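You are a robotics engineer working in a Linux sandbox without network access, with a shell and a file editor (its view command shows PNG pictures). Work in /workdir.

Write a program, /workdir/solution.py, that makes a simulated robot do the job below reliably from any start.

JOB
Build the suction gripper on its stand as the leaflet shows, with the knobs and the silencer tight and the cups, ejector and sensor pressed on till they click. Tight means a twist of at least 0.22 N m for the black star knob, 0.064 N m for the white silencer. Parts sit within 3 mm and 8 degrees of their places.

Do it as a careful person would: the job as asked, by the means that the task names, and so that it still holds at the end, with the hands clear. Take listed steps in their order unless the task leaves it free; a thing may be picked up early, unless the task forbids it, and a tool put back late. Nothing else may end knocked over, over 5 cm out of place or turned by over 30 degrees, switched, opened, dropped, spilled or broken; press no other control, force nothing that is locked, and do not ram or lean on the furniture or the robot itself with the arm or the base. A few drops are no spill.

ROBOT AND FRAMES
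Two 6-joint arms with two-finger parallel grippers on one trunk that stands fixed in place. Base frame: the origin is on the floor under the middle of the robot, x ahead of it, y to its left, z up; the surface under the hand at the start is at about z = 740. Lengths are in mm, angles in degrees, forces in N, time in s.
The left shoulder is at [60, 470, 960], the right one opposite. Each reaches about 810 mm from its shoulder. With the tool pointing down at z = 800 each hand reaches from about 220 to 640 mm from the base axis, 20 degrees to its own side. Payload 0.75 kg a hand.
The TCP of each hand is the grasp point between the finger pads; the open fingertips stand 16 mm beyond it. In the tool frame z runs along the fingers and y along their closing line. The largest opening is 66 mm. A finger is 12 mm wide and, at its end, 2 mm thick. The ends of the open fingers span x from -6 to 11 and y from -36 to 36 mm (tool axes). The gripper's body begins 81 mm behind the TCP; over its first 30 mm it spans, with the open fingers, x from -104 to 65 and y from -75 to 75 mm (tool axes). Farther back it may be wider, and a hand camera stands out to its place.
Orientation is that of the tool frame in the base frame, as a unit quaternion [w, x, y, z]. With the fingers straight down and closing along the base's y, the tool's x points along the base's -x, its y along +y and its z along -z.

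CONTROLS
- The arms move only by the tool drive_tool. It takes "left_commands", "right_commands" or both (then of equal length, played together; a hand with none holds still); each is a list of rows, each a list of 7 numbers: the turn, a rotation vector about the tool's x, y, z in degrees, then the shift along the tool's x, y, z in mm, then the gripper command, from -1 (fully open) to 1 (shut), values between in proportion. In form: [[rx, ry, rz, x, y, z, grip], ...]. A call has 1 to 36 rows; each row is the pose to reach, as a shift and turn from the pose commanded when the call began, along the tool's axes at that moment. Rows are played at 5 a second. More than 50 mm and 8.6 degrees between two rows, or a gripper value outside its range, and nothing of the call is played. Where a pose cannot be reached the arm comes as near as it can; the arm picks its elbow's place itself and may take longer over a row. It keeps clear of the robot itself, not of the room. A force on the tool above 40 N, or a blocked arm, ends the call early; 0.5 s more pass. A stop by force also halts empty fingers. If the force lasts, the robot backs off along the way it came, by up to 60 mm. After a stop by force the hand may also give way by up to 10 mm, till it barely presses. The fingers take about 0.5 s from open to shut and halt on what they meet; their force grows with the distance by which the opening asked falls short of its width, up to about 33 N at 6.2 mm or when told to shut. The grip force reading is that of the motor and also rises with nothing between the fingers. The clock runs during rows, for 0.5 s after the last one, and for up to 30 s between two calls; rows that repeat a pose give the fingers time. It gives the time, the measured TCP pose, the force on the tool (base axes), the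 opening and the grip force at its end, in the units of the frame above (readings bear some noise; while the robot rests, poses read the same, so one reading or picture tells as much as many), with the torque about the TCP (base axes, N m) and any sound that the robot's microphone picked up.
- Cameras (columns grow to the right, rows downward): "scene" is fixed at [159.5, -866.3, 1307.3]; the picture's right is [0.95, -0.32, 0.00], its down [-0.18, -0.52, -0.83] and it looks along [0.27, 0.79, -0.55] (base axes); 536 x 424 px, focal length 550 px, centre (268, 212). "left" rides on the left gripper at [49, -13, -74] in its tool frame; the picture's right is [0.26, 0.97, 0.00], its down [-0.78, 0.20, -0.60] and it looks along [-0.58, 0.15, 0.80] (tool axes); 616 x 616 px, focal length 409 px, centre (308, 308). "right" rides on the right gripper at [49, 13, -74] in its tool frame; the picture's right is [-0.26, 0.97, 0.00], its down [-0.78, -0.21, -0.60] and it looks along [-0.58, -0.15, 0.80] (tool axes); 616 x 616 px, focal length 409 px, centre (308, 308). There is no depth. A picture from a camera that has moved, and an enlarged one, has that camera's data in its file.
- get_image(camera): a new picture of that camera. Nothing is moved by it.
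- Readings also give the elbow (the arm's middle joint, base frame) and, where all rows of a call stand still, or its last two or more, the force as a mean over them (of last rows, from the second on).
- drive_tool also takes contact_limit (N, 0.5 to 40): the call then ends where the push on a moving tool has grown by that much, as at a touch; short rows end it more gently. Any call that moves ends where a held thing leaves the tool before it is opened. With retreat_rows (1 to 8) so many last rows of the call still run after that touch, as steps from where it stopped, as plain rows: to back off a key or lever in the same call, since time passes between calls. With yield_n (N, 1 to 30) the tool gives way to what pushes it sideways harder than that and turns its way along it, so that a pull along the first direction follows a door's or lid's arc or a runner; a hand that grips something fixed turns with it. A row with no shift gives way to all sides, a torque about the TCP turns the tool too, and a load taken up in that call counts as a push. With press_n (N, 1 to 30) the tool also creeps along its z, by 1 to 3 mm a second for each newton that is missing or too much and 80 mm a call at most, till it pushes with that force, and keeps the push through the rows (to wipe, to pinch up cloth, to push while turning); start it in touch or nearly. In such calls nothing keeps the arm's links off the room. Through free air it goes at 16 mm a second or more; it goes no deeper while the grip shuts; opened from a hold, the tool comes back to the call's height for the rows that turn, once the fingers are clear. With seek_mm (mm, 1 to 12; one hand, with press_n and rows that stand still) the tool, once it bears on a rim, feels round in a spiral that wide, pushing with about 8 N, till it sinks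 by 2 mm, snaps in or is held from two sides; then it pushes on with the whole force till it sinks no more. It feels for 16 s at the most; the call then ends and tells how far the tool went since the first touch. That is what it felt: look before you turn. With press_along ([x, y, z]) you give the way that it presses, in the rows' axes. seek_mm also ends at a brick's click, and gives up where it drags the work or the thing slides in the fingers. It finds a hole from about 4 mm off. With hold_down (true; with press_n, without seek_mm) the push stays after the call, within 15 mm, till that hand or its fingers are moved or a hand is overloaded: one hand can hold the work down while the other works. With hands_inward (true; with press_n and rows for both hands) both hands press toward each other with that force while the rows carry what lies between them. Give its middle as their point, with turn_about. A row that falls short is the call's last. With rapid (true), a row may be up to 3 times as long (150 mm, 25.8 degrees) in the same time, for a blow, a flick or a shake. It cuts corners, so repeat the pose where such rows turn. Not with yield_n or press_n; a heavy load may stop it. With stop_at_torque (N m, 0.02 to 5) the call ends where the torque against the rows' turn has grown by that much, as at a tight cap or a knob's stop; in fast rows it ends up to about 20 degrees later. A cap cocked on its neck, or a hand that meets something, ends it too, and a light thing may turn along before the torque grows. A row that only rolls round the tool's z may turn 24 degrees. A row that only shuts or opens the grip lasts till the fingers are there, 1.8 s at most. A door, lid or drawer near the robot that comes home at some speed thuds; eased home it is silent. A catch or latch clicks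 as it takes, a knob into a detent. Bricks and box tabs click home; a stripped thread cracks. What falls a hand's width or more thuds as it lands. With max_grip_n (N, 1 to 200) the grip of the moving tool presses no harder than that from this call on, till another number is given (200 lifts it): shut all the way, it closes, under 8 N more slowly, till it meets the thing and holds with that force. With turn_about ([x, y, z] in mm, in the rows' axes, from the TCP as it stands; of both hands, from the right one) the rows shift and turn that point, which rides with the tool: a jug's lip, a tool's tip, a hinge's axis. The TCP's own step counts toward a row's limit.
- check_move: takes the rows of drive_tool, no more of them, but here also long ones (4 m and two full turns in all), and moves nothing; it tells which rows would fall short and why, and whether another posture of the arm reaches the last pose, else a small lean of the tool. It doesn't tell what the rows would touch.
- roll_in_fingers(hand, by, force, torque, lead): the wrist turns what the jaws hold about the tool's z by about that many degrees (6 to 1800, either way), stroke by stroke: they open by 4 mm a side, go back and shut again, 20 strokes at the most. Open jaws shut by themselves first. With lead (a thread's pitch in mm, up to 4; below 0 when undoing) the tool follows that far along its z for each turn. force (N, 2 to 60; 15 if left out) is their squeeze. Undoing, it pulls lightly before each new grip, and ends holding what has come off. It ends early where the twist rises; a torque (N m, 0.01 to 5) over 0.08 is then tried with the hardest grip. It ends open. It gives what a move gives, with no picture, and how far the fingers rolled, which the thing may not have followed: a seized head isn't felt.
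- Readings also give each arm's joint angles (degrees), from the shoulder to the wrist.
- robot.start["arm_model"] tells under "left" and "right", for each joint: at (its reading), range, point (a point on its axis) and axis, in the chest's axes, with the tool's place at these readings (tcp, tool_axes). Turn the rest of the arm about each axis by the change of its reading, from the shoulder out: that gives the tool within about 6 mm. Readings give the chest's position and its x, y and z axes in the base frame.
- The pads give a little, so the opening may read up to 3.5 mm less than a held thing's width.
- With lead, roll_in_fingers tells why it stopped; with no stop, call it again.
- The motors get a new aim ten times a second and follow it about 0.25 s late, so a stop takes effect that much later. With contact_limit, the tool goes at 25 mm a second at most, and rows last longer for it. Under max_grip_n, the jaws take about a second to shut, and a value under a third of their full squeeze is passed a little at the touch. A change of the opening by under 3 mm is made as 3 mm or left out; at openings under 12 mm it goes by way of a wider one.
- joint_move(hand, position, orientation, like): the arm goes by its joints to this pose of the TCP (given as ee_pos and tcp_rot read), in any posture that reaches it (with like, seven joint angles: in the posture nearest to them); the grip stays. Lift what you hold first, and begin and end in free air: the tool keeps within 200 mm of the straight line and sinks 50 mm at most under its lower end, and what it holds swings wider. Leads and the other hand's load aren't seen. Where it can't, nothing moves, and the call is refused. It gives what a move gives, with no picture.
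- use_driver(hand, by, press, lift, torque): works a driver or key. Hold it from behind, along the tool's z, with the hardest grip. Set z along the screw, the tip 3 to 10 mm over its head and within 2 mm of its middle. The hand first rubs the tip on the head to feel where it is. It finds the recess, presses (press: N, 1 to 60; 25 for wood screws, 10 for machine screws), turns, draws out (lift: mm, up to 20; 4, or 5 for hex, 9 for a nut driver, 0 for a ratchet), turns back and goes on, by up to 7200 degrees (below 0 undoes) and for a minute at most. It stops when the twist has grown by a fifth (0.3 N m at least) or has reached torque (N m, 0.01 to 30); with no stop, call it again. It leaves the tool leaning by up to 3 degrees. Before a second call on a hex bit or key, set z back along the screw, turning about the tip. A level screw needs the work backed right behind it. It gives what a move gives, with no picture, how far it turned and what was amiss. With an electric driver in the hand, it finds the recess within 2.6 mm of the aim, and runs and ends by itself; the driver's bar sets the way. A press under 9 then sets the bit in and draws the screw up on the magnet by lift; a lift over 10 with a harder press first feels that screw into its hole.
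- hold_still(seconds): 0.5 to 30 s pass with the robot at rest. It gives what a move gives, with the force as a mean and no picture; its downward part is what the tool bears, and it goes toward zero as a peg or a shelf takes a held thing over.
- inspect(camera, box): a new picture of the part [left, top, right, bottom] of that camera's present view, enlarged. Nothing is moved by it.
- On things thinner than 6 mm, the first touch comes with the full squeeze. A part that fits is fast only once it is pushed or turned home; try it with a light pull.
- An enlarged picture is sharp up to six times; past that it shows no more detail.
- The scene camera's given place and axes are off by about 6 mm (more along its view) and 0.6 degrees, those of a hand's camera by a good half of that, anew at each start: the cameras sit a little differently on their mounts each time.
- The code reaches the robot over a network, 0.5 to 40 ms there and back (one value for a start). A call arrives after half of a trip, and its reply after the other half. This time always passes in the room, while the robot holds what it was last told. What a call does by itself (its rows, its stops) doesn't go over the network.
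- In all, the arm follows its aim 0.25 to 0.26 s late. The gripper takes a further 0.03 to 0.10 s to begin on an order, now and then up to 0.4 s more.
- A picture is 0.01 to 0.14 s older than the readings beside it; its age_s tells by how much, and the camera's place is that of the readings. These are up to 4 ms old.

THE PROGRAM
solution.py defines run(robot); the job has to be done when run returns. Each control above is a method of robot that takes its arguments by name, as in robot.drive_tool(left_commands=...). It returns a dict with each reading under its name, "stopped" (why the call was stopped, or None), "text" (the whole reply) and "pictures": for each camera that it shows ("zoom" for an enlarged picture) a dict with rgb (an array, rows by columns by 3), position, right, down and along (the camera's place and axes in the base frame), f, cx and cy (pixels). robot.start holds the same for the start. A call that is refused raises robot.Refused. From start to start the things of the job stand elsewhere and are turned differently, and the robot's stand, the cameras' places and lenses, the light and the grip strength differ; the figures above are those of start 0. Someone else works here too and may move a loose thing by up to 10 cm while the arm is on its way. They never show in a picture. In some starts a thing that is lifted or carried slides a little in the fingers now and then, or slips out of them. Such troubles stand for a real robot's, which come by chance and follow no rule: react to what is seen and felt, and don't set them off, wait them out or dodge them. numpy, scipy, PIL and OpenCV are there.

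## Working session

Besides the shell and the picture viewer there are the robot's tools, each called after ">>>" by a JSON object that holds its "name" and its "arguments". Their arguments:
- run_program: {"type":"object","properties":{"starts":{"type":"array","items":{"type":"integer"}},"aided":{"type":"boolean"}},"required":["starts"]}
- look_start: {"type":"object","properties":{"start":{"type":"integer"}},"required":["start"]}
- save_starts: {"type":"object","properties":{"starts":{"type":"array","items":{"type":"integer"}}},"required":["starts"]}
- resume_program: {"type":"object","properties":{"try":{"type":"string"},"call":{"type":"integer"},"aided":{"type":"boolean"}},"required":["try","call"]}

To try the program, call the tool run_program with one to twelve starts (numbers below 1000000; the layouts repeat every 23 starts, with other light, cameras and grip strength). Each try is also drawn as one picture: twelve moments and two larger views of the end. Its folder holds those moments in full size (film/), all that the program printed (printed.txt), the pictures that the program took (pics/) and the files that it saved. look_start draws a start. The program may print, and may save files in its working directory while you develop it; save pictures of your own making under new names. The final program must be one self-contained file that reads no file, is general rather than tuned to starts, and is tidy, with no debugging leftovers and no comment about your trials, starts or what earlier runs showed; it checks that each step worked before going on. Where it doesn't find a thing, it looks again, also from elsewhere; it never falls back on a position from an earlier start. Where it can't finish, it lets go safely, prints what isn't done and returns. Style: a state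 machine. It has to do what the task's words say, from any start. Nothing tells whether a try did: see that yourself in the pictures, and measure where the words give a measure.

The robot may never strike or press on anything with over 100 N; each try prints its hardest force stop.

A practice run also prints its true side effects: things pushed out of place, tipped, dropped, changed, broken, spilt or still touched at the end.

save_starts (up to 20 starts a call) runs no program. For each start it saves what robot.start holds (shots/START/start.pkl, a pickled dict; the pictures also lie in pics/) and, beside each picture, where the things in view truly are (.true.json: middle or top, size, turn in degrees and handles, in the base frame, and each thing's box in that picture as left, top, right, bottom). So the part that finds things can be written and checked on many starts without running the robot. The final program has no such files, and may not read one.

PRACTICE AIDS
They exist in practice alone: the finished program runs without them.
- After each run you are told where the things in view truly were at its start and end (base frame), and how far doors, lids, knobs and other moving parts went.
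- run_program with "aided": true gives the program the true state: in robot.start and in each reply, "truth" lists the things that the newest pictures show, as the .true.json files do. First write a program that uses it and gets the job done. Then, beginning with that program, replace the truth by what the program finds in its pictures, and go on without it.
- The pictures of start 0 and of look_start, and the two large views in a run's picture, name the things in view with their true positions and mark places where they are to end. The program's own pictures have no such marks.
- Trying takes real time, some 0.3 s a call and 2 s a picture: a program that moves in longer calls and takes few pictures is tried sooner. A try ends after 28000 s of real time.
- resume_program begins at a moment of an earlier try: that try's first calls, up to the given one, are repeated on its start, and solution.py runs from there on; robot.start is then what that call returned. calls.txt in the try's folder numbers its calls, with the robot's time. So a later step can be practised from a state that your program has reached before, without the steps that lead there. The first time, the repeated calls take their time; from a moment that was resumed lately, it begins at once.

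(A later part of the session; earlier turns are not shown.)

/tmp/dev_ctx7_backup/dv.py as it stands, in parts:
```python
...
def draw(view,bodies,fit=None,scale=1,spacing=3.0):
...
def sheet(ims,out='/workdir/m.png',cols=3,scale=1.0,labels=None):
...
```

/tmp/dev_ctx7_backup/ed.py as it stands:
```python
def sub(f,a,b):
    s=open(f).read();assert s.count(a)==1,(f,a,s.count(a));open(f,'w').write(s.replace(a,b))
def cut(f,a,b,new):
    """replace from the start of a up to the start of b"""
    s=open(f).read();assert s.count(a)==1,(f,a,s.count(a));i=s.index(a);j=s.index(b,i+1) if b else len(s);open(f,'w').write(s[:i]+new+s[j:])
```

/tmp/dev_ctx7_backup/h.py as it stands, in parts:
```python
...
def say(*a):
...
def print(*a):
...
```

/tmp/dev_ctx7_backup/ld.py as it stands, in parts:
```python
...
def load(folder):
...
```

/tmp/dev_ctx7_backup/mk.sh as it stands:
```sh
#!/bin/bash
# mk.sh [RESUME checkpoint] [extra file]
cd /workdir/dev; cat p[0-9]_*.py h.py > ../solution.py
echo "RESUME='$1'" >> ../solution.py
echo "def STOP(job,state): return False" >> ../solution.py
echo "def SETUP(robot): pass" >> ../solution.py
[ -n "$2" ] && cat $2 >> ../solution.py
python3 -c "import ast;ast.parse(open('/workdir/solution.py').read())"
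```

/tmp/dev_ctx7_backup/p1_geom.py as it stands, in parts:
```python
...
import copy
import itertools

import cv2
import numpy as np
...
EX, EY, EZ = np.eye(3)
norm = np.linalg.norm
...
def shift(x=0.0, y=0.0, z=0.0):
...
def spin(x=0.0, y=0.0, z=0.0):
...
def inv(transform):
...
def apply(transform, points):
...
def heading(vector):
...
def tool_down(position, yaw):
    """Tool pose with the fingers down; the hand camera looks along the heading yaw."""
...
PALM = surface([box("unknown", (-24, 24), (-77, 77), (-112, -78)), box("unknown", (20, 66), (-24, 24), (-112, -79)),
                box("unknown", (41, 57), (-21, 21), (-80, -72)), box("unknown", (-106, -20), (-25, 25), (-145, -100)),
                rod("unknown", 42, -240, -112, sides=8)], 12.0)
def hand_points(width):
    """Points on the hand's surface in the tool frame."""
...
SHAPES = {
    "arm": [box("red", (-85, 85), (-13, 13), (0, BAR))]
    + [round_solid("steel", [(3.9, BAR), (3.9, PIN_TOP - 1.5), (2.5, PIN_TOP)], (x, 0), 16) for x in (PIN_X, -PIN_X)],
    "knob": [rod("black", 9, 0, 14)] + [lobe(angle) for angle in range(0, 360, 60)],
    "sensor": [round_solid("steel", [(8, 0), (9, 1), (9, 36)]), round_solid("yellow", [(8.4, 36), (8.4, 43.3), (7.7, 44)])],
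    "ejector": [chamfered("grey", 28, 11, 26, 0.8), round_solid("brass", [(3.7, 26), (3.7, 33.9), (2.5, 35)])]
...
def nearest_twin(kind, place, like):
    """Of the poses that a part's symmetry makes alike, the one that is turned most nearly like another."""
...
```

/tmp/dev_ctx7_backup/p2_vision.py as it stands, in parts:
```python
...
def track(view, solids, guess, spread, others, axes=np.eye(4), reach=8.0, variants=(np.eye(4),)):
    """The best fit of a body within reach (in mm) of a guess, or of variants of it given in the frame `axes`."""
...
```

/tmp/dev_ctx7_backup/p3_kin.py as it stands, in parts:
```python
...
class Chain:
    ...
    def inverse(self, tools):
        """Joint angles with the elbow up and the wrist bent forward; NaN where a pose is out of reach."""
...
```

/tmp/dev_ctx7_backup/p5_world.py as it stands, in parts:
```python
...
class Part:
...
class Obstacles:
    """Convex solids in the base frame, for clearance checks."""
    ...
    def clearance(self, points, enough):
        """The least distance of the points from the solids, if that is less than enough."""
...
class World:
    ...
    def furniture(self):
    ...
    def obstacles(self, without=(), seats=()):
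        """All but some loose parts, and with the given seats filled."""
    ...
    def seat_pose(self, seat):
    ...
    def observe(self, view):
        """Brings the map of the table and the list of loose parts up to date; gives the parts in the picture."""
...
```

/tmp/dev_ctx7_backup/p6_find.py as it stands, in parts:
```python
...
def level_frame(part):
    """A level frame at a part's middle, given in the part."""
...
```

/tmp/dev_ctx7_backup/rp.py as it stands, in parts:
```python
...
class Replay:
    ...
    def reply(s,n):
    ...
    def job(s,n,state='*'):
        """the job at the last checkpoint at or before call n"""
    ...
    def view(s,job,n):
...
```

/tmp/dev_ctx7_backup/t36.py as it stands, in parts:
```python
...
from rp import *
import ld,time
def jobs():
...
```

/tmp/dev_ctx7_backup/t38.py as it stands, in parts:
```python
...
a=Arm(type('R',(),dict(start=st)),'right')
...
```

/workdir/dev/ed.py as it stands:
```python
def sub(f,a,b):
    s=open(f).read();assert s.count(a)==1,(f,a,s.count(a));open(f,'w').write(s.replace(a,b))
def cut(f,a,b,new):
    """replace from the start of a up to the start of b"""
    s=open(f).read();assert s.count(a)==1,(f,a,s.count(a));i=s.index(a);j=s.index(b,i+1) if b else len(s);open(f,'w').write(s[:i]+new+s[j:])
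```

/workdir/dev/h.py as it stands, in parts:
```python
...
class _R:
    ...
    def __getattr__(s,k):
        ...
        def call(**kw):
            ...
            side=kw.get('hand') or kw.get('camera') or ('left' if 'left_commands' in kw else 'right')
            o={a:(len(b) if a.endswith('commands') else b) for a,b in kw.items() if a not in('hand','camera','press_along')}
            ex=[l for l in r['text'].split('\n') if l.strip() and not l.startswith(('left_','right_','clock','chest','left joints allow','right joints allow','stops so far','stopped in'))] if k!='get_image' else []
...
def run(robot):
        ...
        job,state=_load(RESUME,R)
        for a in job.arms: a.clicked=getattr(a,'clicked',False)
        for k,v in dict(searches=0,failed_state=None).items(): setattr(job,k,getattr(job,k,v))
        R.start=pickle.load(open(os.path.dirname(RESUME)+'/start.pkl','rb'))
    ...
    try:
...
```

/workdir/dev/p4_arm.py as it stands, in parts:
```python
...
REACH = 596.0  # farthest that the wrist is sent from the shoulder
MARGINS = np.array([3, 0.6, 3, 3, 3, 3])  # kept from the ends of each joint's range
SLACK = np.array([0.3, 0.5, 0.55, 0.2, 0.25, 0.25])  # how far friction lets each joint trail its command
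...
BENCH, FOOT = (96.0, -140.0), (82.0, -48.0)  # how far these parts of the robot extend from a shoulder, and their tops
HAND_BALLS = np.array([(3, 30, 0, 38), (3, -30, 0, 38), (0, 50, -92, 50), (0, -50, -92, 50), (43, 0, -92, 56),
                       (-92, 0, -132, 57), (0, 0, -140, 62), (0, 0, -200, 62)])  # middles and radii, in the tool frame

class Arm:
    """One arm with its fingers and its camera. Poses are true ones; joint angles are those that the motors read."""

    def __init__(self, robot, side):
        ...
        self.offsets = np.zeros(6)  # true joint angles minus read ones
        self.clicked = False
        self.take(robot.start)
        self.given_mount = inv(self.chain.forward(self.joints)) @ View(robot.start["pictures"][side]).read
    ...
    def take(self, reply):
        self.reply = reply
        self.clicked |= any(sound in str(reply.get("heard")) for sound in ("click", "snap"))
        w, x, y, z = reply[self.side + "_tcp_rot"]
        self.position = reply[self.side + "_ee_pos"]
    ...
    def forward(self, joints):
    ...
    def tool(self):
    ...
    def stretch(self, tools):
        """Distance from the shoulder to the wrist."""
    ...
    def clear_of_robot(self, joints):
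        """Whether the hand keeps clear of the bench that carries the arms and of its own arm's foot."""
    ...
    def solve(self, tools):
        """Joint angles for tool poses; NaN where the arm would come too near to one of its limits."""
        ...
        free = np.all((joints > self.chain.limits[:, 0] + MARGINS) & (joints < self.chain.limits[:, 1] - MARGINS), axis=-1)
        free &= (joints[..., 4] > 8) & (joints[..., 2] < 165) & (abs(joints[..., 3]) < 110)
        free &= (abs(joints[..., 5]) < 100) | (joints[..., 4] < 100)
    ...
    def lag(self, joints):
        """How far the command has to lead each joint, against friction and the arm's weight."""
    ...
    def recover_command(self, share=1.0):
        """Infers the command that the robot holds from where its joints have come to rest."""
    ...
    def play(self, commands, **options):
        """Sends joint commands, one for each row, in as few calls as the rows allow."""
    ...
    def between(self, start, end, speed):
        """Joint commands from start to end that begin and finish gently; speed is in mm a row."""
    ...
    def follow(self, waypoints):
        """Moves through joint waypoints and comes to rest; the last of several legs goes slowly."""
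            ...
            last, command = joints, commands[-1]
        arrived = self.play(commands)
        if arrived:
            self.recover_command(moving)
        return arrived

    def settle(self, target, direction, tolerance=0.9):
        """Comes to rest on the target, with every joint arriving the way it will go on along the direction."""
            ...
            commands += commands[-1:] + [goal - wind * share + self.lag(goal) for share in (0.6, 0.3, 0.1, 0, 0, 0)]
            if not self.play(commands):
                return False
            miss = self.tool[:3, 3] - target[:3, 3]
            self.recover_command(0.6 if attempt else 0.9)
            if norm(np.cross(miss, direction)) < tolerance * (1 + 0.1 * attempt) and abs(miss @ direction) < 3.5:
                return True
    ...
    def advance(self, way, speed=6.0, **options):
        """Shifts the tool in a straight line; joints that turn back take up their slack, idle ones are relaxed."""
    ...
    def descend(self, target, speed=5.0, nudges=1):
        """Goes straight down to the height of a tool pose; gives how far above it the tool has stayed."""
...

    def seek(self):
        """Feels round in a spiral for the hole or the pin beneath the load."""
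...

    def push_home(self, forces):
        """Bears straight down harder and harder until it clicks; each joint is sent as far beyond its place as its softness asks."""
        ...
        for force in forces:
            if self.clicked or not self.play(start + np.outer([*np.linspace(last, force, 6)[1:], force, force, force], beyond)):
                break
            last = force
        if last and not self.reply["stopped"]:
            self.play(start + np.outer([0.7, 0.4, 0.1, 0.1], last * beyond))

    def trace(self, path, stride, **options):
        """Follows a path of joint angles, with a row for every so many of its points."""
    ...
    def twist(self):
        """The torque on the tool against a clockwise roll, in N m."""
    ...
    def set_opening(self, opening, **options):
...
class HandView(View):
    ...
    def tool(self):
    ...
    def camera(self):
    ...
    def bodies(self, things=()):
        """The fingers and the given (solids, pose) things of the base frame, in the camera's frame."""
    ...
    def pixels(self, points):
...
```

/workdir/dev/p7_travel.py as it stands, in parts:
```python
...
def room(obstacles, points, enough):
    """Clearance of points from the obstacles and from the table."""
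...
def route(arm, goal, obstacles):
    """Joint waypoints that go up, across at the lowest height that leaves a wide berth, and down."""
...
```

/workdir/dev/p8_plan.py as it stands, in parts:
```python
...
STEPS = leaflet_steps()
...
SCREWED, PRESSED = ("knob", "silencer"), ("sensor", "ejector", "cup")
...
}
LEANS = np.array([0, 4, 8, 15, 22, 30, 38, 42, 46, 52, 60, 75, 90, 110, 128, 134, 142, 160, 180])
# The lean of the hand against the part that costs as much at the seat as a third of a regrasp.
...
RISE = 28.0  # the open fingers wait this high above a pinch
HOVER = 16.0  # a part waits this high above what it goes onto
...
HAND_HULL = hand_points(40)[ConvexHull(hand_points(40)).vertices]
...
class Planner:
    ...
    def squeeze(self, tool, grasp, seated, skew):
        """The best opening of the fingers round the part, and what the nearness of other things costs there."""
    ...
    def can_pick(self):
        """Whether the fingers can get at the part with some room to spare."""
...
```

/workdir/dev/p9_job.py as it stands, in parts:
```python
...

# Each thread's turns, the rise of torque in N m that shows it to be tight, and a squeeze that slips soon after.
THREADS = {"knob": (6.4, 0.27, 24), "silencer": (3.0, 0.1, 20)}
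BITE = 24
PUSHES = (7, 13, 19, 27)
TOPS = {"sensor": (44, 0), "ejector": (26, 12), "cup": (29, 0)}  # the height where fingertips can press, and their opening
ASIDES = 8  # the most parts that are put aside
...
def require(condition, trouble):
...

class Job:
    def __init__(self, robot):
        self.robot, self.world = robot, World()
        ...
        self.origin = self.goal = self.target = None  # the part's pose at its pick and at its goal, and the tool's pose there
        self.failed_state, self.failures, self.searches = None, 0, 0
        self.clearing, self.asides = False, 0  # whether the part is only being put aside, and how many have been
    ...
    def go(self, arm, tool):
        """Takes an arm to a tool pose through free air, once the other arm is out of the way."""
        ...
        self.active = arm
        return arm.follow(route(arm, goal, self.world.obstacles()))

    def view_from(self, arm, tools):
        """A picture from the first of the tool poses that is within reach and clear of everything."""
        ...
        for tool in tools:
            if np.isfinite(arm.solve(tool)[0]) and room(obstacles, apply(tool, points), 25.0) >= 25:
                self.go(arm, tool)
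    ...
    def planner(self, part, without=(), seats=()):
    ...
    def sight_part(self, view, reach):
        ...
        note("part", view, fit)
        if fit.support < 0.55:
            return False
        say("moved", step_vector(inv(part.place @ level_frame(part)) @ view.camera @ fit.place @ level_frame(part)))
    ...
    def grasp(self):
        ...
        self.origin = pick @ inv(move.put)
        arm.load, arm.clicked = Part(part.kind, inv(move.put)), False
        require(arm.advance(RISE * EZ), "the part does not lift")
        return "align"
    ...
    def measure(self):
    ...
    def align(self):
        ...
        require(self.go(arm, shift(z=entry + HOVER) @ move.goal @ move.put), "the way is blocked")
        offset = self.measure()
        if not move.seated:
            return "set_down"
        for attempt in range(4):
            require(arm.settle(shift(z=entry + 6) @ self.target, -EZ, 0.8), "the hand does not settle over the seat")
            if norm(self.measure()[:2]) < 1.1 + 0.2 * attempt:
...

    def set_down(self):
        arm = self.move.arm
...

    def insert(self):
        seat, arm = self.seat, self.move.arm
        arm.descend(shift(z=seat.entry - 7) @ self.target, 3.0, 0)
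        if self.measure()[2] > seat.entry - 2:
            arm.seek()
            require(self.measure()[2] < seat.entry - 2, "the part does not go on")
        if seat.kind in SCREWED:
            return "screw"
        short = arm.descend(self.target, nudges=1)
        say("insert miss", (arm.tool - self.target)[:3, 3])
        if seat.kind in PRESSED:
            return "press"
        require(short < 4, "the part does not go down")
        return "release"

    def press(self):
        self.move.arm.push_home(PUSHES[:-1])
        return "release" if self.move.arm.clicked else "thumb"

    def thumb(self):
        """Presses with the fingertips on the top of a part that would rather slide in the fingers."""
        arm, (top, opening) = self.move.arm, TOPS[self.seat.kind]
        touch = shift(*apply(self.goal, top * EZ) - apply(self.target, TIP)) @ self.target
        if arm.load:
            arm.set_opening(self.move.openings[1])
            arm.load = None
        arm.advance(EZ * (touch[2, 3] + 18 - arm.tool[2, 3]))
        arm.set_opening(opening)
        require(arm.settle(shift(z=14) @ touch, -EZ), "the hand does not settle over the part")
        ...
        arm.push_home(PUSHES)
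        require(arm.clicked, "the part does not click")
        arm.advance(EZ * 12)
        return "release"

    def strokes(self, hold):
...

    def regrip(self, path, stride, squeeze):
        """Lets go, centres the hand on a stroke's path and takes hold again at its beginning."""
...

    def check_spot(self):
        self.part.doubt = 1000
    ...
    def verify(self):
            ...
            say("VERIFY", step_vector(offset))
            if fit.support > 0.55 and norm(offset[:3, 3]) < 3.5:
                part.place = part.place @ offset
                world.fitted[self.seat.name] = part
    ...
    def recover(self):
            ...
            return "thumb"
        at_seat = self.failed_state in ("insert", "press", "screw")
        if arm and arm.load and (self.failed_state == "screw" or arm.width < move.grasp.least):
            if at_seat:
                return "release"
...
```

```bash
cd /workdir/dev; cat > t40.py <<'E'
from t38 import *
for T,j,t in bad:
    if a.clear_of_robot(j): builtins.print(T[:3,3],T[:3,2],T[:3,0],j,t[70:110])
E
python3 t40.py; echo "print('MB',resource.getrusage(0).ru_maxrss//1024)" >> t36.py; (python3 t36.py 0 2 > /tmp/a.txt 2>&1 & python3 t36.py 1 2 > /tmp/b.txt 2>&1; wait); cat /tmp/a.txt /tmp/b.txt | cut -c1-420
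```

```text
[ 242.58 -392.21  787.5 ] [ 0.22  0.41 -0.89] [-0.42 -0.78 -0.46] [  -1.46    2.49  164.61   90.17   24.34 -151.  ] t's body; short by 15.0 mm and 0.0 degre
[ 232.65 -116.67  803.64] [ 0.11  0.51 -0.85] [0.18 0.83 0.52] [ 59.18  15.99 133.28  85.93   9.48  78.24] t's body; short by 7.0 mm and 0.0 degree
[ 230.27 -587.65  811.87] [ 0.09  0.28 -0.96] [0.3  0.91 0.29] [-48.78   2.27 145.8   21.88  42.84  42.18] t's body; short by 5.0 mm and 0.0 degree
[ 166.51 -539.27  889.62] [ 0.2  -0.23 -0.95] [ 0.63 -0.71  0.3 ] [ -19.64  -55.18  164.74  -10.35   55.24 -146.35] t's body; short by 43.0 mm and 0.0 degre
[ 182.51 -558.05  863.57] [ 0.02  0.71 -0.71] [-0.02 -0.71 -0.71] [ -62.75    5.54  140.14   20.71   76.2  -163.62] t's body; short by 13.0 mm and 0.0 degre
Traceback (most recent call last):
  File "/workdir/dev/t36.py", line 18, in <module>
    job=mk();w=job.world;job.asides=0;job.failures=0;out=[];T=time.time()
  File "/workdir/dev/t36.py", line 9, in <lambda>
    seen.add(n%23);yield n%23,(lambda d=d,c=cks[0]:_load(c,type('R',(),dict(start=None)))[0])
                                                   ^^^^^
NameError: name '_load' is not defined. Did you mean: 'float'?
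Traceback (most recent call last):
  File "/workdir/dev/t36.py", line 18, in <module>
    job=mk();w=job.world;job.asides=0;job.failures=0;out=[];T=time.time()
  File "/workdir/dev/t36.py", line 9, in <lambda>
    seen.add(n%23);yield n%23,(lambda d=d,c=cks[0]:_load(c,type('R',(),dict(start=None)))[0])
                                                   ^^^^^
NameError: name '_load' is not defined. Did you mean: 'float'?
```

```bash
cd /workdir/dev; sed -i 's/^import ld,time/import ld,time;from rp import _load/' t36.py; python3 - <<'E'
from ed import *
f='p4_arm.py'
cut(f,'HAND_BALLS = ','\n\nclass Arm','''HAND_BALLS = np.array([(3, 30, 0, 38), (3, -30, 0, 38), (0, 40, -50, 48), (0, -40, -50, 48), (0, 52, -92, 52), (0, -52, -92, 52),
                       (43, 0, -92, 57), (-92, 0, -132, 58), (0, 0, -140, 62), (0, 0, -200, 62)])  # middles and radii
''')
sub(f,'(joints[..., 2] < 165)','(joints[..., 2] < 162)')
E
python3 t40.py; (python3 t36.py 0 2 > /tmp/a.txt 2>&1 & python3 t36.py 1 2 > /tmp/b.txt 2>&1; wait); cat /tmp/a.txt /tmp/b.txt | cut -c1-420
```

```text
[ 230.27 -587.65  811.87] [ 0.09  0.28 -0.96] [0.3  0.91 0.29] [-48.78   2.27 145.8   21.88  42.84  42.18] t's body; short by 5.0 mm and 0.0 degree
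[ 182.51 -558.05  863.57] [ 0.02  0.71 -0.71] [-0.02 -0.71 -0.71] [ -62.75    5.54  140.14   20.71   76.2  -163.62] t's body; short by 13.0 mm and 0.0 degre
1 [449.  30.] 19 *collar l-22w16; arm r-22w8 r0w26; knob l-4w34; sensor r-90w18 r-42w18 r-8w18; silencer NONE[626. -23.] (25s)
3 [400. -23.] 19 knob l-22w34 l0w34; silencer r46w18 r-4w18; cup r-30w30 l0w30 (18s)
5 [353. 130.] 19 knob l-30w34 l0w34; silencer r52w18 l-22w18 l0w18 (12s)
7 [350.  30.] 19 knob r-15w34 r0w34; sensor r-46w44 r52w18 r0w18; silencer r52w18 r-8w18 (31s)
10 [350. 131.] 19 silencer r-4w34 l52w18 l0w18 (16s)
16 [399. -22.] 19 sensor r-90w18 r-42w18 r0w18; spring r-38w13 l0w13; collar r-30w16 (24s)
19 [398. 279.] 19 arm r-4w26 l0w26; knob l-4w34; knob r-8w34 l0w34; sensor r90w18 l52w18 l0w18; silencer l0w34 l52w18 l0w18; spring r-22w13 l0w13 (15s)
MB 392
2 [396. -20.] 19 knob l4w34; ejector l-52w56s12 l-4w22; silencer r-90w18 r-42w18 l0w18 (24s)
4 [345. 127.] 19 *cup r0w30; silencer r-90w34 t8 l52w18 l0w18 (32s)
6 [347.  30.] 19 knob r-15w34 r0w34; sensor l-142w44s12 l52w18 l-4w18; ejector l90w56 l-42w56 l0w22; silencer l38w18s36 l0w18 (31s)
8 [403.  80.] 19 knob l-38w34 r0w34; sensor l-128w18 l52w18 l-4w18; silencer r128w18 l46w18 l0w18; collar l30w16 (21s)
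14 [397. -24.] 19 arm r-22w8 r0w26; knob r-30w34 r0w34; sensor r-134w44 r52w18 r0w18; silencer r-52w18s12 l0w18 (25s)
17 [453. -16.] 19 *silencer l-134w34s12; *collar l38w16; arm r42w26 r0w26; silencer l52w18 l-8w18; spring r46w13 l0w13; cup l-38w30 l-8w30 (24s)
MB 357
```

```bash
cd /workdir/dev; cat > t41.py <<'E'
from rp import *
R=Replay('031_start1');job=R.job(46,'choose');w=job.world
for p in w.loose: builtins.print(p.kind,p.middle,p.place[:3,2],end=' | ')
p=[p for p in w.loose if p.kind=='silencer'][0]
builtins.print(w.leaflet[:3,3],heading(w.leaflet[:3,0]))
for seats in ([],[s for st in STEPS[:4] for s in st]):
    P=job.planner(p,[],seats);builtins.print(P.can_pick(),np.isfinite(P.picks).sum())
    keys = sorted(map(tuple, np.argwhere(np.isfinite(P.picks))), key=P.picks.__getitem__)
    for k in keys[:10]:
        T=P.sources[k[1]]@P.holds[k[2],k[3]];g=P.grasps[k[2]]
        builtins.print(k[0],P.skews[k[1]],g.lean,g.width,round(float(P.picks[k]),1),T[:3,2],round(float(job.arms[k[0]].stretch(T))),P.squeeze(T,g,False,P.skews[k[1]]))
E
python3 t41.py
```

```text
arm [ 672.95 -339.08  767.63] [0. 0. 1.] | cup [350.58 -70.58 754.36] [0. 0. 1.] | knob [596.96 203.29 752.9 ] [0. 0. 1.] | silencer [626.08 -23.26 748.83] [-0.02  1.    0.  ] | collar [578.6  102.91 745.93] [-0. -0.  1.] | collar [ 511.93 -225.21  746.02] [-0. -0.  1.] | spring [606.96 142.16 750.86] [-0. -0.  1.] | spring [ 530.05 -184.71  750.98] [-0. -0.  1.] | knob [ 432.77 -265.    752.92] [0. 0. 1.] | sensor [ 362.88 -197.9   749.05] [-0.38  0.93 -0.  ] | ejector [635.3  273.48 750.94] [-0.97 -0.25  0.  ] | arm [454.02 236.29 768.62] [ 0. -0.  1.] | collar [641.36 407.82 746.03] [-0.  0.  1.] | spring [283.76 168.68 750.87] [ 0. -0.  1.] | cup [475.74 394.58 754.37] [-0. -0.  1.] | spring [436.01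 317.43 751.03] [-0.  0.  1.] | cup [ 327.97 -391.69  754.36] [-0.  0.  1.] | collar [ 603.48 -422.14  746.04] [-0. -0.  1.] | cup [449.52 512.65 754.36] [-0. -0.  1.] | [711.48   1.38 740.  ] 4.261525113124406
False 35
1 24 -46 34.0 4.4 [ 0.65  0.31 -0.69] 579 (inf, np.float64(49.64))
1 24 134 34.0 4.4 [ 0.65  0.31 -0.69] 579 (inf, np.float64(49.64))
1 24 -90 34.0 4.5 [ 0.64  0.3  -0.71] 581 (inf, np.float64(49.64))
1 24 -75 34.0 4.5 [ 0.64  0.3  -0.71] 581 (inf, np.float64(49.64))
1 24 -60 34.0 4.5 [ 0.64  0.3  -0.71] 581 (inf, np.float64(49.64))
1 24 -30 34.0 4.5 [ 0.64  0.3  -0.71] 581 (inf, np.float64(49.64))
1 24 -15 34.0 4.5 [ 0.64  0.3  -0.71] 581 (inf, np.float64(49.64))
1 24 15 34.0 4.5 [ 0.64  0.3  -0.71] 581 (inf, np.float64(49.64))
1 24 30 34.0 4.5 [ 0.64  0.3  -0.71] 581 (inf, np.float64(49.64))
1 24 60 34.0 4.5 [ 0.64  0.3  -0.71] 581 (inf, np.float64(49.64))
False 35
1 24 -46 34.0 4.4 [ 0.65  0.31 -0.69] 579 (inf, np.float64(49.64))
1 24 134 34.0 4.4 [ 0.65  0.31 -0.69] 579 (inf, np.float64(49.64))
1 24 -90 34.0 4.5 [ 0.64  0.3  -0.71] 581 (inf, np.float64(49.64))
1 24 -75 34.0 4.5 [ 0.64  0.3  -0.71] 581 (inf, np.float64(49.64))
1 24 -60 34.0 4.5 [ 0.64  0.3  -0.71] 581 (inf, np.float64(49.64))
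1 24 -30 34.0 4.5 [ 0.64  0.3  -0.71] 581 (inf, np.float64(49.64))
1 24 -15 34.0 4.5 [ 0.64  0.3  -0.71] 581 (inf, np.float64(49.64))
1 24 15 34.0 4.5 [ 0.64  0.3  -0.71] 581 (inf, np.float64(49.64))
1 24 30 34.0 4.5 [ 0.64  0.3  -0.71] 581 (inf, np.float64(49.64))
1 24 60 34.0 4.5 [ 0.64  0.3  -0.71] 581 (inf, np.float64(49.64))
```

```bash
cd /workdir/dev; cat > t41.py <<'E'
from rp import *
R=Replay('031_start1');job=R.job(46,'choose');w=job.world
p=[p for p in w.loose if p.kind=='silencer'][0]
O=Obstacles(w.furniture());O2=w.obstacles([p])
out=[]
for arm in job.arms:
  for az in range(-90,91,6):
    for lean in range(30,66,3):
      for flip in (0,180):
        T=tool_down(p.middle,az)@spin(y=-lean)@spin(z=flip)@shift(-2.5,0,-11.5)
        j=arm.solve(np.array([T,shift(z=28)@T]))
        if np.isnan(j).any(): continue
        P=apply(T,hand_points(45));c=O.clearance(apply(T,PALM),20.);c2=O2.clearance(apply(T,PALM),20.)
        if c>-2 and P[:,2].min()>741: out.append((arm.side,az,lean,flip,round(float(arm.stretch(shift(z=28)@T))),round(float(arm.stretch(T))),round(c,1),round(c2,1),round(j[0,5])))
for o in out: builtins.print(*o,end=' | ')
E
python3 t41.py
```

```text
right 42 42 180 579 581 -0.7 -0.7 166 | right 42 45 180 571 574 -0.0 -0.0 163 | right 48 42 0 585 587 9.2 9.2 -27 | right 48 42 180 581 583 7.7 7.7 152 | right 48 45 0 577 579 9.6 9.6 -32 | right 48 45 180 574 576 -0.0 -0.0 146 | right 48 48 0 570 573 9.7 9.7 -40 | right 48 48 180 567 570 0.2 0.2 137 | right 48 51 0 564 567 5.4 5.4 -53 | right 48 54 0 558 561 -0.3 -0.3 -72 | right 48 57 0 553 557 -1.9 -1.9 -98 | right 54 45 0 581 584 16.9 16.9 -45 | right 54 45 180 578 581 -0.0 -0.0 133 | right 54 48 0 575 577 11.2 11.2 -54 | right 54 48 180 572 574 0.2 0.2 124 | right 54 51 0 568 571 5.4 5.4 -65 | right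 54 54 0 563 566 1.7 1.7 -79 | right 54 57 0 558 562 -0.2 -0.2 -96 | right 60 48 180 578 581 0.2 0.2 116 | right 60 51 0 575 578 6.3 6.3 -71 | right 60 54 0 570 574 4.2 4.2 -82 | right 60 57 0 565 569 -0.2 -0.2 -94 | 
```

```bash
cd /workdir/dev; cat > t41.py <<'E'
from rp import *
R=Replay('031_start1');job=R.job(46,'choose');w=job.world
p=[p for p in w.loose if p.kind=='silencer'][0]
P=job.planner(p,[],[]);builtins.print(p.place)
keys = sorted(map(tuple, np.argwhere(np.isfinite(P.picks))), key=P.picks.__getitem__);seen=set()
for k in keys:
    T=P.sources[k[1]]@P.holds[k[2],k[3]];g=P.grasps[k[2]];s=tuple(T[:3,:3].round(1).ravel())
    if s in seen: continue
    seen.add(s);builtins.print(k[0],P.skews[k[1]],g.lean,g.width,round(float(P.picks[k]),1),T[:3,2],T[:3,0],round(float(job.arms[k[0]].stretch(T))),P.squeeze(T,g,False,P.skews[k[1]]),P.obstacles.clearance(apply(T,PALM),20.))
g=[g for g in P.grasps if g.lean in(134,-134) and g.skew==48]
for G in g:
  for sk in (36,-36):
    for T in P.sources[P.skews.index(sk)]@G.tools:
        if abs(T[2,1])<0.2 and T[2,2]<-0.5: builtins.print(G.lean,sk,T[:3,2],T[:3,0],job.arms[1].chain.inverse(T),job.arms[1].solve(T)[0],apply(T,HAND_HULL)[:,2].min())
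E
python3 t41.py
```

```text
[[  0.    -1.    -0.02 626.43]
 [  0.    -0.02   1.   -40.26]
 [ -1.    -0.     0.   748.83]
 [  0.     0.     0.     1.  ]]
1 24 -46 34.0 4.4 [ 0.65  0.31 -0.69] [-0.63 -0.3  -0.72] 579 (inf, np.float64(49.64)) -9.021695134513493
1 24 -90 34.0 4.5 [ 0.64  0.3  -0.71] [-0.64 -0.3  -0.71] 581 (inf, np.float64(49.64)) -6.871812655110716
1 24 -134 34.0 4.6 [ 0.63  0.3  -0.72] [-0.65 -0.31 -0.69] 584 (inf, np.float64(49.64)) -4.73200875185853
1 24 -110 34.0 4.8 [ 0.69  0.33 -0.64] [-0.58 -0.27 -0.77] 571 (inf, np.float64(49.64)) -8.894035438805645
1 24 -128 34.0 5.1 [ 0.72  0.34 -0.6 ] [-0.54 -0.26 -0.8 ] 566 (inf, np.float64(49.64)) -7.9824057932361825
1 24 -160 34.0 5.3 [ 0.74  0.35 -0.57] [-0.52 -0.24 -0.82] 562 (inf, np.float64(49.64)) -7.518513707437705
1 -36 134 18 6.4 [ 0.4   0.57 -0.72] [0.41 0.59 0.69] 584 (inf, 39.04) 2.4435228824690967
1 -36 -142 18 6.4 [ 0.45  0.65 -0.62] [-0.35 -0.51 -0.79] 571 (inf, 39.04) 3.695776483687041
1 -48 -134 18 7.4 [ 0.51  0.48 -0.72] [-0.52 -0.49 -0.69] 580 (inf, 45.16) -0.3154121790534532
1 -48 134 18 7.7 [ 0.51  0.48 -0.72] [0.52 0.49 0.69] 576 (inf, 45.16) 2.219054312213493
1 -48 -142 18 8.2 [ 0.57  0.54 -0.62] [-0.45 -0.42 -0.79] 563 (inf, 45.16) -0.1226371187285622
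-134 36 [-0.42  0.55 -0.72] [ 0.43 -0.57 -0.69] [26.87   nan   nan   nan   nan   nan] nan 741.9957992786759
-134 -36 [ 0.4   0.57 -0.72] [-0.41 -0.59 -0.69] [ 34.14  70.09  40.07  28.84  31.08 -40.77] nan 741.9957992786759
134 36 [-0.42  0.55 -0.72] [-0.43  0.57  0.69] [26.59   nan   nan   nan   nan   nan] nan 743.5243940492124
134 -36 [ 0.4   0.57 -0.72] [0.41 0.59 0.69] [ 34.01  69.36  42.31  30.39  29.75 137.42] 33.553837193885585 743.5243940492124
```

```bash
cd /workdir/dev; cat > /tmp/e.py <<'E'
import sys;sys.path.insert(0,'/workdir/dev')
from ed import *
f='p8_plan.py'
sub(f,'[0, 4, 8, 15, 22, 30, 38, 42, 46, 52, 60, 75, 90, 110, 128, 134, 142, 160, 180]','[0, 4, 8, 15, 22, 30, 38, 42, 45, 48, 52, 60, 75, 90, 110, 128, 132, 135, 138, 142, 160, 180]')
f='p4_arm.py'
sub(f,'''        self.clicked = False
''','''        self.unsnapped = False  # whether a push fit under this hand has yet to click
''')
sub(f,'''        self.clicked |= any(sound in str(reply.get("heard")) for sound in ("click", "snap"))
''','''        for sound in re.findall("pop|click|snap", str(reply.get("heard"))):
            self.unsnapped = sound == "pop"
''')
sub(f,'if self.clicked or not','if not self.unsnapped or not')
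cut(f,'''    def seek(self):''','''    def push_home''','''    def relax(self):
        """Takes back whatever the command asks beyond carrying the arm's weight."""
        self.sense = np.zeros(6)
        self.play(np.linspace(self.command, self.joints + self.lag(self.joints), 4)[1:])

''')
sub(f,'''        if last and not self.reply["stopped"]:
            self.play(start + np.outer([0.7, 0.4, 0.1, 0.1], last * beyond))
''','''        self.relax()
''')
sub(f,'''            if not self.play(commands):
                return False
            miss = self.tool[:3, 3] - target[:3, 3]
''','''            arrived = self.play(commands)
            miss = self.tool[:3, 3] - target[:3, 3]
            if not arrived and self.stretch(target) < STIFF:
                return False
''')
sub(f,'''            self.recover_command(0.6 if attempt else 0.9)
''','''            self.recover_command(arrived * (0.6 if attempt else 0.9))
''')
sub(f,'''            if norm(np.cross(miss, direction)) < tolerance''','''            if arrived and norm(np.cross(miss, direction)) < tolerance''')
sub(f,'''MARGINS = np''','''STIFF = 584.0  # beyond this, the joints' friction can read as a force that stops a move
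MARGINS = np''')
sub('p1_geom.py','import itertools\n','import itertools\nimport re\n')
f='p9_job.py'
cut(f,'# Each thread','PUSHES =','''# Each thread's turns, the rise of torque in N m that shows it to be tight, and a squeeze that slips soon after.
THREADS = {"knob": (6.4, 0.24, 24), "silencer": (3.0, 0.06, 22)}
BITE = 18  # fingers that slip on a tight part walk off it, so they turn no farther at a time near the thread's end
''')
sub(f,'''"cup": (29, 0)}''','''"silencer": (34, 0), "cup": (29, 0)}''')
sub(f,'''class Job:
''','''def next_aim(misses):
    """The sideways offset that is likeliest to find a hole, given the offsets at which a part has met its rim."""
    grid = np.array(list(itertools.product(np.linspace(-2.4, 2.4, 17), repeat=2)))
    belief = np.exp(-norm(grid, axis=1) ** 2 / 2)
    for miss in misses:
        belief *= 1 - 0.9 * np.exp(-norm(grid - miss, axis=1) ** 2)
    return grid[(np.exp(-norm(grid[:, None] - grid, axis=-1) ** 2) @ belief).argmax()]


class Job:
''')
sub(f,'''        self.failed_state, self''','''        self.misses = []  # offsets at which the part has met the rim of its seat
        self.to_go = None  # degrees that a thread has left to turn; None when nothing is left to tighten
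        self.failed_state, self''')
sub(f,'''        return arm.follow(route(arm, goal, self.world.obstacles()))

    def view_from''','''        tries = 1 if arm.stretch(tool) < STIFF else 3
        return any(arm.follow(route(arm, goal, self.world.obstacles())) for _ in range(tries))

    def view_from''')
sub(f,'''            if np.isfinite(arm.solve(tool)[0]) and room(obstacles''','''            if arm.stretch(tool) < STIFF and np.isfinite(arm.solve(tool)[0]) and room(obstacles''')
sub(f,'''        arm.load, arm.clicked = Part(part.kind, inv(move.put)), False
''','''        arm.load, arm.unsnapped = Part(part.kind, inv(move.put)), False
        self.misses, self.to_go = [], None
''')
cut(f,'''        for attempt in range(4):
            require(arm.settle(shift(z=entry + 6)''','''    def set_down''','''        aim = next_aim(self.misses)
        for attempt in range(4):
            require(arm.settle(shift(*aim, entry + 6) @ self.target, -EZ, 0.8), "the hand does not settle over the seat")
            if norm(self.measure()[:2] - aim) < 0.9 + 0.25 * attempt:
                break
        return "insert"

''')
sub(f,'offset = self.measure()\n        if not move.seated','self.measure()\n        if not move.seated')
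cut(f,'''    def insert(self):''','''    def thumb(self)''','''    def insert(self):
        """Lowers the part; where it comes down on a rim, it is lifted to be aimed a little to the side."""
        seat, arm = self.seat, self.move.arm
        arm.descend(shift(z=seat.entry - 6) @ self.target, 3.0, 0)
        offset = self.measure()
        if offset[2] > seat.entry - 2.5:
            arm.advance(-4 * EZ, 2.0)
            if self.measure()[2] > seat.entry - 2.5:
                self.misses.append(offset[:2])
                require(len(self.misses) % 6, "the part does not go on")
                arm.advance(EZ * HOVER)
                return "align"
        if seat.kind in SCREWED:
            self.to_go = int(360 * THREADS[seat.kind][0])
            return "screw"
        short = arm.descend(self.target, nudges=1)
        say("insert miss", (arm.tool - self.target)[:3, 3])
        if seat.kind in PRESSED:
            arm.unsnapped = True
            return "press"
        require(short < 4, "the part does not go down")
        return "release"

    def press(self):
        self.move.arm.push_home(PUSHES[:-1])
        return "thumb" if self.move.arm.unsnapped else "release"

''')
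sub(f,'''        require(arm.clicked, "the part does not click")
        arm.advance(EZ * 12)
''','''        require(not arm.unsnapped, "the part does not click")
        arm.advance(EZ * 12)
''')
cut(f,'''    def regrip(self''','''    def check_spot''','''    def regrip(self, path, stride):
        """Lets go, centres the hand on a stroke's path and takes hold again at its beginning."""
        arm, start = self.move.arm, self.move.arm.forward(path[0])
        arm.set_opening(self.move.grasp.width + 14)
        back = path[max(1, abs(path - arm.joints).sum(1).argmin())::-1]
        arm.sense = np.zeros(6)
        require(arm.play(arm.between(arm.command, back[0] + arm.lag(back[0]), 6.0)) and arm.trace(back, stride), "the hand is blocked")
        say("regrip miss", (arm.tool - start)[:3, 3])
        if norm((arm.tool - start)[:2, 3]) > 1.5 or abs(arm.tool - start)[2, 3] > 3:
            require(arm.settle(start, -EZ, 1.1), "the hand does not settle round the part")
            say("settled miss", (arm.tool - start)[:3, 3])
        arm.sense = np.zeros(6)
        arm.command = path[0] + arm.lag(path[0])
        arm.set_opening(0, max_grip_n=THREADS[self.seat.kind][2])
        say("gripped", (inv(arm.tool) @ self.goal)[:3, 3])
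        require(arm.width > self.move.grasp.least, "the fingers have missed the part")

    def screw(self):
        """Runs the part down in long strokes, and near the thread's end in short bites, until two in a row meet the twist."""
        move, arm = self.move, self.move.arm
        rise = THREADS[self.seat.kind][1]
        stride = int(np.clip(100 / max(abs(move.grasp.lean), 1), 5, 20))
        full = max(self.strokes(shift(z=1) @ move.put), key=len)
        middle = inv(self.goal) @ arm.forward(full[len(full) // 2])
        last = self.strokes(middle @ shift(x=move.grasp.pad[0] - 2.5))[0][:BITE + 1]  # with the part in the middle of the pads
        path, readings, tight = [], [], 0
        if arm.load:
            level = (inv(self.goal) @ arm.tool @ arm.load.place)[2, 3]
            path = self.strokes(shift(z=level - 2) @ inv(arm.load.place))[0]
        while tight < 2 or self.to_go > 360:
            require(self.to_go > -1100, "the thread does not come to an end")
            near_end = tight or self.to_go < 2 * BITE
            if near_end or len(path) <= BITE:
                path = last if near_end and len(last) > BITE else full
                self.regrip(path, stride)
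            count = BITE if near_end else min(max(self.to_go - 180, BITE), len(path) - 1)
            if not arm.trace(path[:count + 1], stride if count > BITE else 6, stop_at_torque=0.3):
                count = int(abs(path - arm.joints).sum(1).argmin())
            path, self.to_go = path[count:], self.to_go - count
            readings.append(arm.twist)
            say("bite", self.to_go, arm.twist, (inv(arm.tool) @ self.goal)[:3, 3], (arm.command - arm.joints)[5])
            require(arm.width > move.grasp.least, "the fingers have slipped off the part")
            tight = tight + 1 if arm.twist > min(np.median(readings), 0.16) + rise else 0
            require(tight < 4, "the thread is stuck")
        self.to_go = None
        return "thumb" if arm.unsnapped else "release"

    def retake(self):
        """Takes hold again of a part that is on its thread but not tight."""
        arm, hold = self.move.arm, self.goal @ shift(z=1) @ self.move.put
        arm.opening = self.move.grasp.width + 14
        require(self.go(arm, shift(z=RISE) @ hold) and arm.settle(shift(z=RISE - 6) @ hold, -EZ), "the way is blocked")
        require(arm.descend(hold) < 3.5, "the fingers do not get down to the part")
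        return "screw"

    def release(self):
        move, arm, part = self.move, self.move.arm, self.part
        arm.relax()
        arm.set_opening(move.openings[1])
        part.place = nearest_twin(part.kind, self.world.seat_pose(self.seat) if move.seated else move.goal, self.goal)
        arm.load = None
        arm.advance(EZ * max(self.target[2, 3] + move.grasp.rise - arm.tool[2, 3], 5))
        return "verify" if move.seated else "check_spot"

''')
sub(f,'''            if fit.support > 0.55 and norm(offset[:3, 3]) < 3.5:
''','''            if fit.support > 0.55 and self.to_go is not None:
                return "retake"
            if fit.support > 0.55 and norm(offset[:3, 3]) < 3.5:
''')
sub(f,'''        at_seat = self.failed_state in ("insert", "press", "screw")
        if arm and arm.load and (self.failed_state == "screw" or arm.width < move.grasp.least):
''','''        if self.failed_state in ("screw", "retake") and self.failures < PATIENCE:
            return "release"
        at_seat = self.failed_state in ("insert", "press", "screw")
        if arm and arm.load and (self.failed_state == "screw" or arm.width < move.grasp.least):
''')
f='h.py'
sub(f,"a.clicked=getattr(a,'clicked',False)","a.unsnapped=getattr(a,'unsnapped',False)")
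sub(f,"dict(searches=0,failed_state=None)","dict(searches=0,failed_state=None,misses=[],to_go=None)")
sub(f,"'press_along')","'press_along','rapid','stop_at_torque')")
E
python3 /tmp/e.py; cat > x5.py <<'E'
PATIENCE=4
def SETUP(robot): del STEPS[4:];del STEPS[:2]
_screw=Job.screw
def screw(self):
    r=_screw(self);arm=self.move.arm
    full=max(self.strokes(shift(z=1)@self.move.put),key=len)
    middle = inv(self.goal) @ arm.forward(full[len(full) // 2])
    last = self.strokes(middle @ shift(x=self.move.grasp.pad[0] - 2.5))[0][:BITE + 1]
    for sq in (10,14,18,22,22,26,200,200,200):
        THREADS['silencer']=(3,0.06,sq);self.regrip(last,20);arm.trace(last,6);say('XBITE',sq,arm.twist,arm.reply.get('heard'),(inv(arm.tool) @ self.goal)[:3, 3], (arm.command - arm.joints)[5])
    return r
Job.screw=screw
E
./mk.sh /workdir/runs/031_start4/ck_205_insert.pkl x5.py; ls ../runs/031_start4/ck_{19,20}*; sed -i 's/    arm.unsnapped = True/&/' p9_job.py
```

```text
../runs/031_start4/ck_190_approach.pkl
../runs/031_start4/ck_192_grasp.pkl
../runs/031_start4/ck_199_align.pkl
../runs/031_start4/ck_205_insert.pkl
../runs/031_start4/ck_207_screw.pkl
```

>>> {"name": "resume_program", "arguments": {"try": "031_start4", "call": 205, "aided": true}}

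```text
start 4: the program ran to its end; ended at 760 s after 129 calls; force stops 1, the hardest at 40 N; side effects: none; picture: runs/033_start4/film.png
truly, at the start (base frame, mm): green spring middle [490.0, 25.0, 751.0], turned 123.0 degrees; red cross arm middle [421.0, 346.0, 769.0], turned -90.0 degrees; red cross arm middle [364.0, -174.0, 769.0], turned 179.0 degrees; green spring middle [479.0, 63.0, 751.0], turned 81.0 degrees; green spring middle [565.0, -83.0, 751.0], turned -137.0 degrees; brass collar middle [232.0, 317.0, 746.0], turned 30.0 degrees; brass collar middle [523.0, 248.0, 746.0], turned 18.0 degrees; brass collar middle [203.0, -213.0, 746.0], turned 76.0 degrees; green spring middle [536.0, -162.0, 751.0], turned 37.0 degrees; brass collar middle [584.0, -267.0, 746.0], turned -134.0 degrees; blue suction cup middle [469.0, 557.0, 754.0], turned 62.0 degrees; blue suction cup middle [461.0, 472.0, 754.0], turned -125.0 degrees; black star knob middle [497.0, 176.0, 753.0], turned 13.0 degrees; blue suction cup middle [249.0, 21.0, 754.0], turned 99.0 degrees; blue suction cup middle [258.0, -121.0, 754.0], turned -64.0 degrees; grey vacuum ejector middle [338.0, 460.0, 751.0], turned -166.0 degrees
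truly, at the end (base frame, mm): green spring middle [490.0, 25.0, 751.0], turned 123.0 degrees; red cross arm middle [421.0, 346.0, 769.0], turned -90.0 degrees; red cross arm middle [364.0, -174.0, 769.0], turned 179.0 degrees; green spring middle [479.0, 63.0, 751.0], turned 81.0 degrees; green spring middle [565.0, -83.0, 751.0], turned -137.0 degrees; brass collar middle [232.0, 317.0, 746.0], turned 30.0 degrees; brass collar middle [523.0, 248.0, 746.0], turned 18.0 degrees; brass collar middle [203.0, -213.0, 746.0], turned 76.0 degrees; green spring middle [536.0, -162.0, 751.0], turned 37.0 degrees; brass collar middle [584.0, -267.0, 746.0], turned -134.0 degrees; blue suction cup middle [469.0, 557.0, 754.0], turned 62.0 degrees; blue suction cup middle [461.0, 472.0, 754.0], turned -125.0 degrees; black star knob middle [497.0, 176.0, 753.0], turned 13.0 degrees; blue suction cup middle [249.0, 21.0, 754.0], turned 99.0 degrees; blue suction cup middle [258.0, -121.0, 754.0], turned -64.0 degrees; grey vacuum ejector middle [350.0, 159.0, 808.0], turned -90.0 degrees
The suction gripper is built.
done 334 3 cpu 3 MB 134
```

```bash
cd /workdir; grep -E "bite|XBITE|miss|gripped|heard|PRINT|VERIFY|^[a-z]" runs/033_start4/log.txt | sed 's/  */ /g' | tr '\n' ';' | sed 's/; bite/\nbite/g; s/; XBITE/\nXBITE/g'| cut -c1-200
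```

```text
insert silencer @205;screw silencer @207
bite 861 0.10 [ 0.8 -0.5 31.5] -0.49; regrip miss [ 0.9 -1.5 3.5]; settled miss [ 0.1 0.2 -1. ]; gripped [ 0.1 -0.4 29.3]
bite 518 0.13 [ 1.1 -0.4 28.3] -0.36; regrip miss [-1.6 1. -3.9]; settled miss [ 0.5 -0.2 -0.7]; gripped [-0.3 -0.1 29.6]
bite 180 0.07 [ 0.3 0.1 28.8] -0.64; regrip miss [-2.4 -1.2 -2.6]; settled miss [ 0.1 0. -0. ]; gripped [-0. 0.1 30.2]
bite 162 0.10 [-0. -0.2 30.1] -0.75
bite 144 0.06 [-0.3 -0.5 30.3] -0.68
bite 126 0.06 [-0.5 -0.8 30.2] -0.29
bite 108 0.07 [-0.9 -0.8 30.1] -0.52
bite 90 0.07 [-1. -0.9 30.1] -0.48
bite 72 0.08 [-1.3 -0.8 30.1] -0.54
bite 54 0.06 [-1.6 -0.7 30.1] -0.59
bite 36 0.10 [-1.5 -0.3 30.1] -0.26
bite 18 0.10 [-1.7 -0.2 30. ] -0.44; regrip miss [-3.7 2.5 -4. ]; settled miss [-0.5 -1.1 -0.1]; gripped [ 2.7 0.3 30. ]
bite 0 0.21 [ 2.9 0.7 30.3] -0.69; regrip miss [-3.1 -1.3 -2.1]; settled miss [ 0.5 1. -1. ]; gripped [ 1.3 0. 29.5]
bite -18 0.28 [ 2.1 0.4 29.2] -0.69; regrip miss [-2.3 0.6 -3.3]; settled miss [-0.5 0.2 -1. ]; gripped [ 1.6 0.3 28.4]
XBITE 10 0.23 None [ 1.6 0.5 28.2] -0.95; regrip miss [-2.5 -0.2 -2.6]; settled miss [-1.1 0.5 -1.3]; gripped [ 1. 0.1 29. ]
XBITE 14 0.27 None [ 1.1 0.4 28.8] -1.01; regrip miss [-3.2 0. -3.1]; settled miss [ 1. -0.3 -0.7]; gripped [ 2.7 0.1 28.4]
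XBITE 18 0.24 None [ 3.4 0.3 27.9] -0.80; regrip miss [-1.9 -0.6 -3.2]; settled miss [-0.5 0.8 -1.9]; gripped [ 0.8 0.1 28.1]
XBITE 22 0.32 None [ 1.4 0.1 28. ] -1.39; regrip miss [-2.6 0.3 -2.9]; settled miss [ 0.2 0.9 -1.3]; gripped [ 1.4 -0.1 27.7]
XBITE 22 0.28 None [ 1.7 0.2 27.6] -0.56; regrip miss [-2.6 0.1 -3.7]; settled miss [ 0.1 1. -0.1]; gripped [ 1.4 -0.2 29. ]
XBITE 26 0.37 None [ 2.3 0.1 28.7] -0.79; regrip miss [-1.1 -0.2 -2.7]; gripped [ 1.8 0.7 27.7]
XBITE 200 0.36 None [ 2.1 0.8 27.5] -1.30; regrip miss [-2.1 1. -3.6]; settled miss [-0.1 -0.1 -0.8]; gripped [ 2.3 0.4 29.7]
XBITE 200 0.45 None [ 3.5 0.9 29.7] -1.13; regrip miss [-1.9 -0.1 -2.3]; settled miss [ 0.6 -0.3 -1.1]; gripped [ 3. 0.1 29.2]
XBITE 200 0.37 None [ 3.5 0.5 29.1] -0.76;release silencer @328;verify silencer @331; VERIFY [ 0.2 0.4 -0.2 0.1 -0.3 1.1];choose silencer @332;finish silencer @332;report silencer @334; PRINT The suct
```

```bash
cd /workdir/dev; python3 - <<'E'
from ed import *
f='p9_job.py'
sub(f,'''        arm.sense = np.zeros(6)
        arm.command = path[0] + arm.lag(path[0])
        arm.set_opening(0, max_grip_n=THREADS[self.seat.kind][2])
''','''        arm.relax()
        arm.command = path[0] + arm.lag(path[0])
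        arm.set_opening(0, max_grip_n=SQUEEZE if self.to_go > -120 else 200)
''')
sub(f,'''# Each thread's turns, the rise of torque in N m that shows it to be tight, and a squeeze that slips soon after.
THREADS = {"knob": (6.4, 0.24, 24), "silencer": (3.0, 0.06, 22)}
''','''THREADS = {"knob": (6.4, 0.26), "silencer": (3.0, 0.085)}  # turns, and the rise of torque in N m that shows tightness
SQUEEZE = 25  # a grip that slips before a thread is harmed
''')
E
cat > t42.py <<'E'
from rp import *
R=Replay('031_start2');ims=[]
for n in (91,99,107,115):
    n=min(k for k in R.rec if k>=n and R.rec[k][0]=='get_image')
    job=R.job(n-1,'approach');v=R.view(job,n);w=job.world;p=job.part
    t=[x for x in v.truth if 'ejector' in x['name']]
    for start in (0,1):
        if start: w.observe(v);p=[q for q in w.loose if q.kind=='ejector'][0]
        fit = track(v, SHAPES[p.kind], inv(v.camera) @ p.place, [0.4, 0.4, 10, 6, 6, 1.5],v.bodies(w.furniture()), level_frame(p), 10.0)
        q=Part('ejector',v.camera@fit.place)
        builtins.print(n,round(fit.support,2),fit.count,q.middle,q.place[:3,2],q.place[:3,0],[(x.get('middle'),x.get('turn')) for x in t])
    im=draw(v,[(SHAPES['ejector'],fit.place)],fit,3);c=np.int32(v.pixels(q.middle)*3);ims.append(cv2.getRectSubPix(im,(480,480),tuple(map(float,c))))
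sheet(ims,cols=4,scale=0.7)
E
python3 t42.py
```

```text
91 0.75 103 [556.63 242.09 749.36] [ 0.76  0.65 -0.  ] [-0.65  0.76 -0.  ] [(None, None)]
91 0.75 103 [556.63 242.09 749.36] [ 0.76  0.65 -0.  ] [-0.65  0.76 -0.  ] [(None, None)]
100 0.57 70 [554.31 242.86 750.03] [0.76 0.65 0.  ] [-0.65  0.76 -0.  ] [(None, None)]
100 0.58 71 [554.49 242.91 749.5 ] [0.76 0.65 0.  ] [-0.65  0.76 -0.  ] [(None, None)]
108 0.54 56 [554.04 242.94 750.47] [0.76 0.65 0.  ] [-0.65  0.76  0.  ] [(None, None)]
108 0.54 56 [554.07 242.93 750.4 ] [0.76 0.65 0.  ] [-0.65  0.76 -0.  ] [(None, None)]
116 0.63 65 [554.2  242.96 750.32] [0.76 0.65 0.  ] [-0.65  0.76  0.  ] [(None, None)]
116 0.65 67 [554.37 242.88 749.93] [0.76 0.65 0.  ] [-0.65  0.76 -0.  ] [(None, None)]
```

View /workdir/m.png

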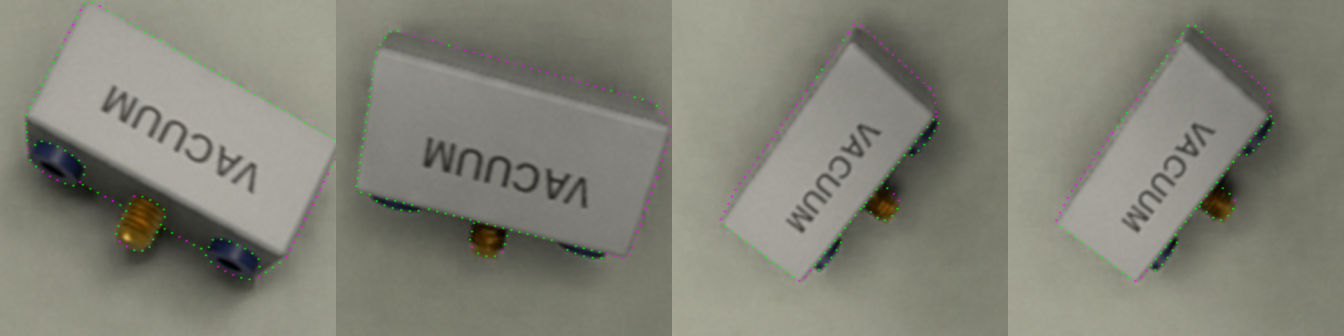

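```bash
cd /workdir/dev; python3 - <<'E'
from ed import *
f='p9_job.py'
sub(f,'''        if fit.support < 0.55:
            return False''','''        if fit.support < 0.45:
            return False''')
E
./mk.sh "" x4.py; free -m
```

```text
               total        used        free      shared  buff/cache   available
Mem:            3984         337        3559          13         312        3647
Swap:              0           0           0
```

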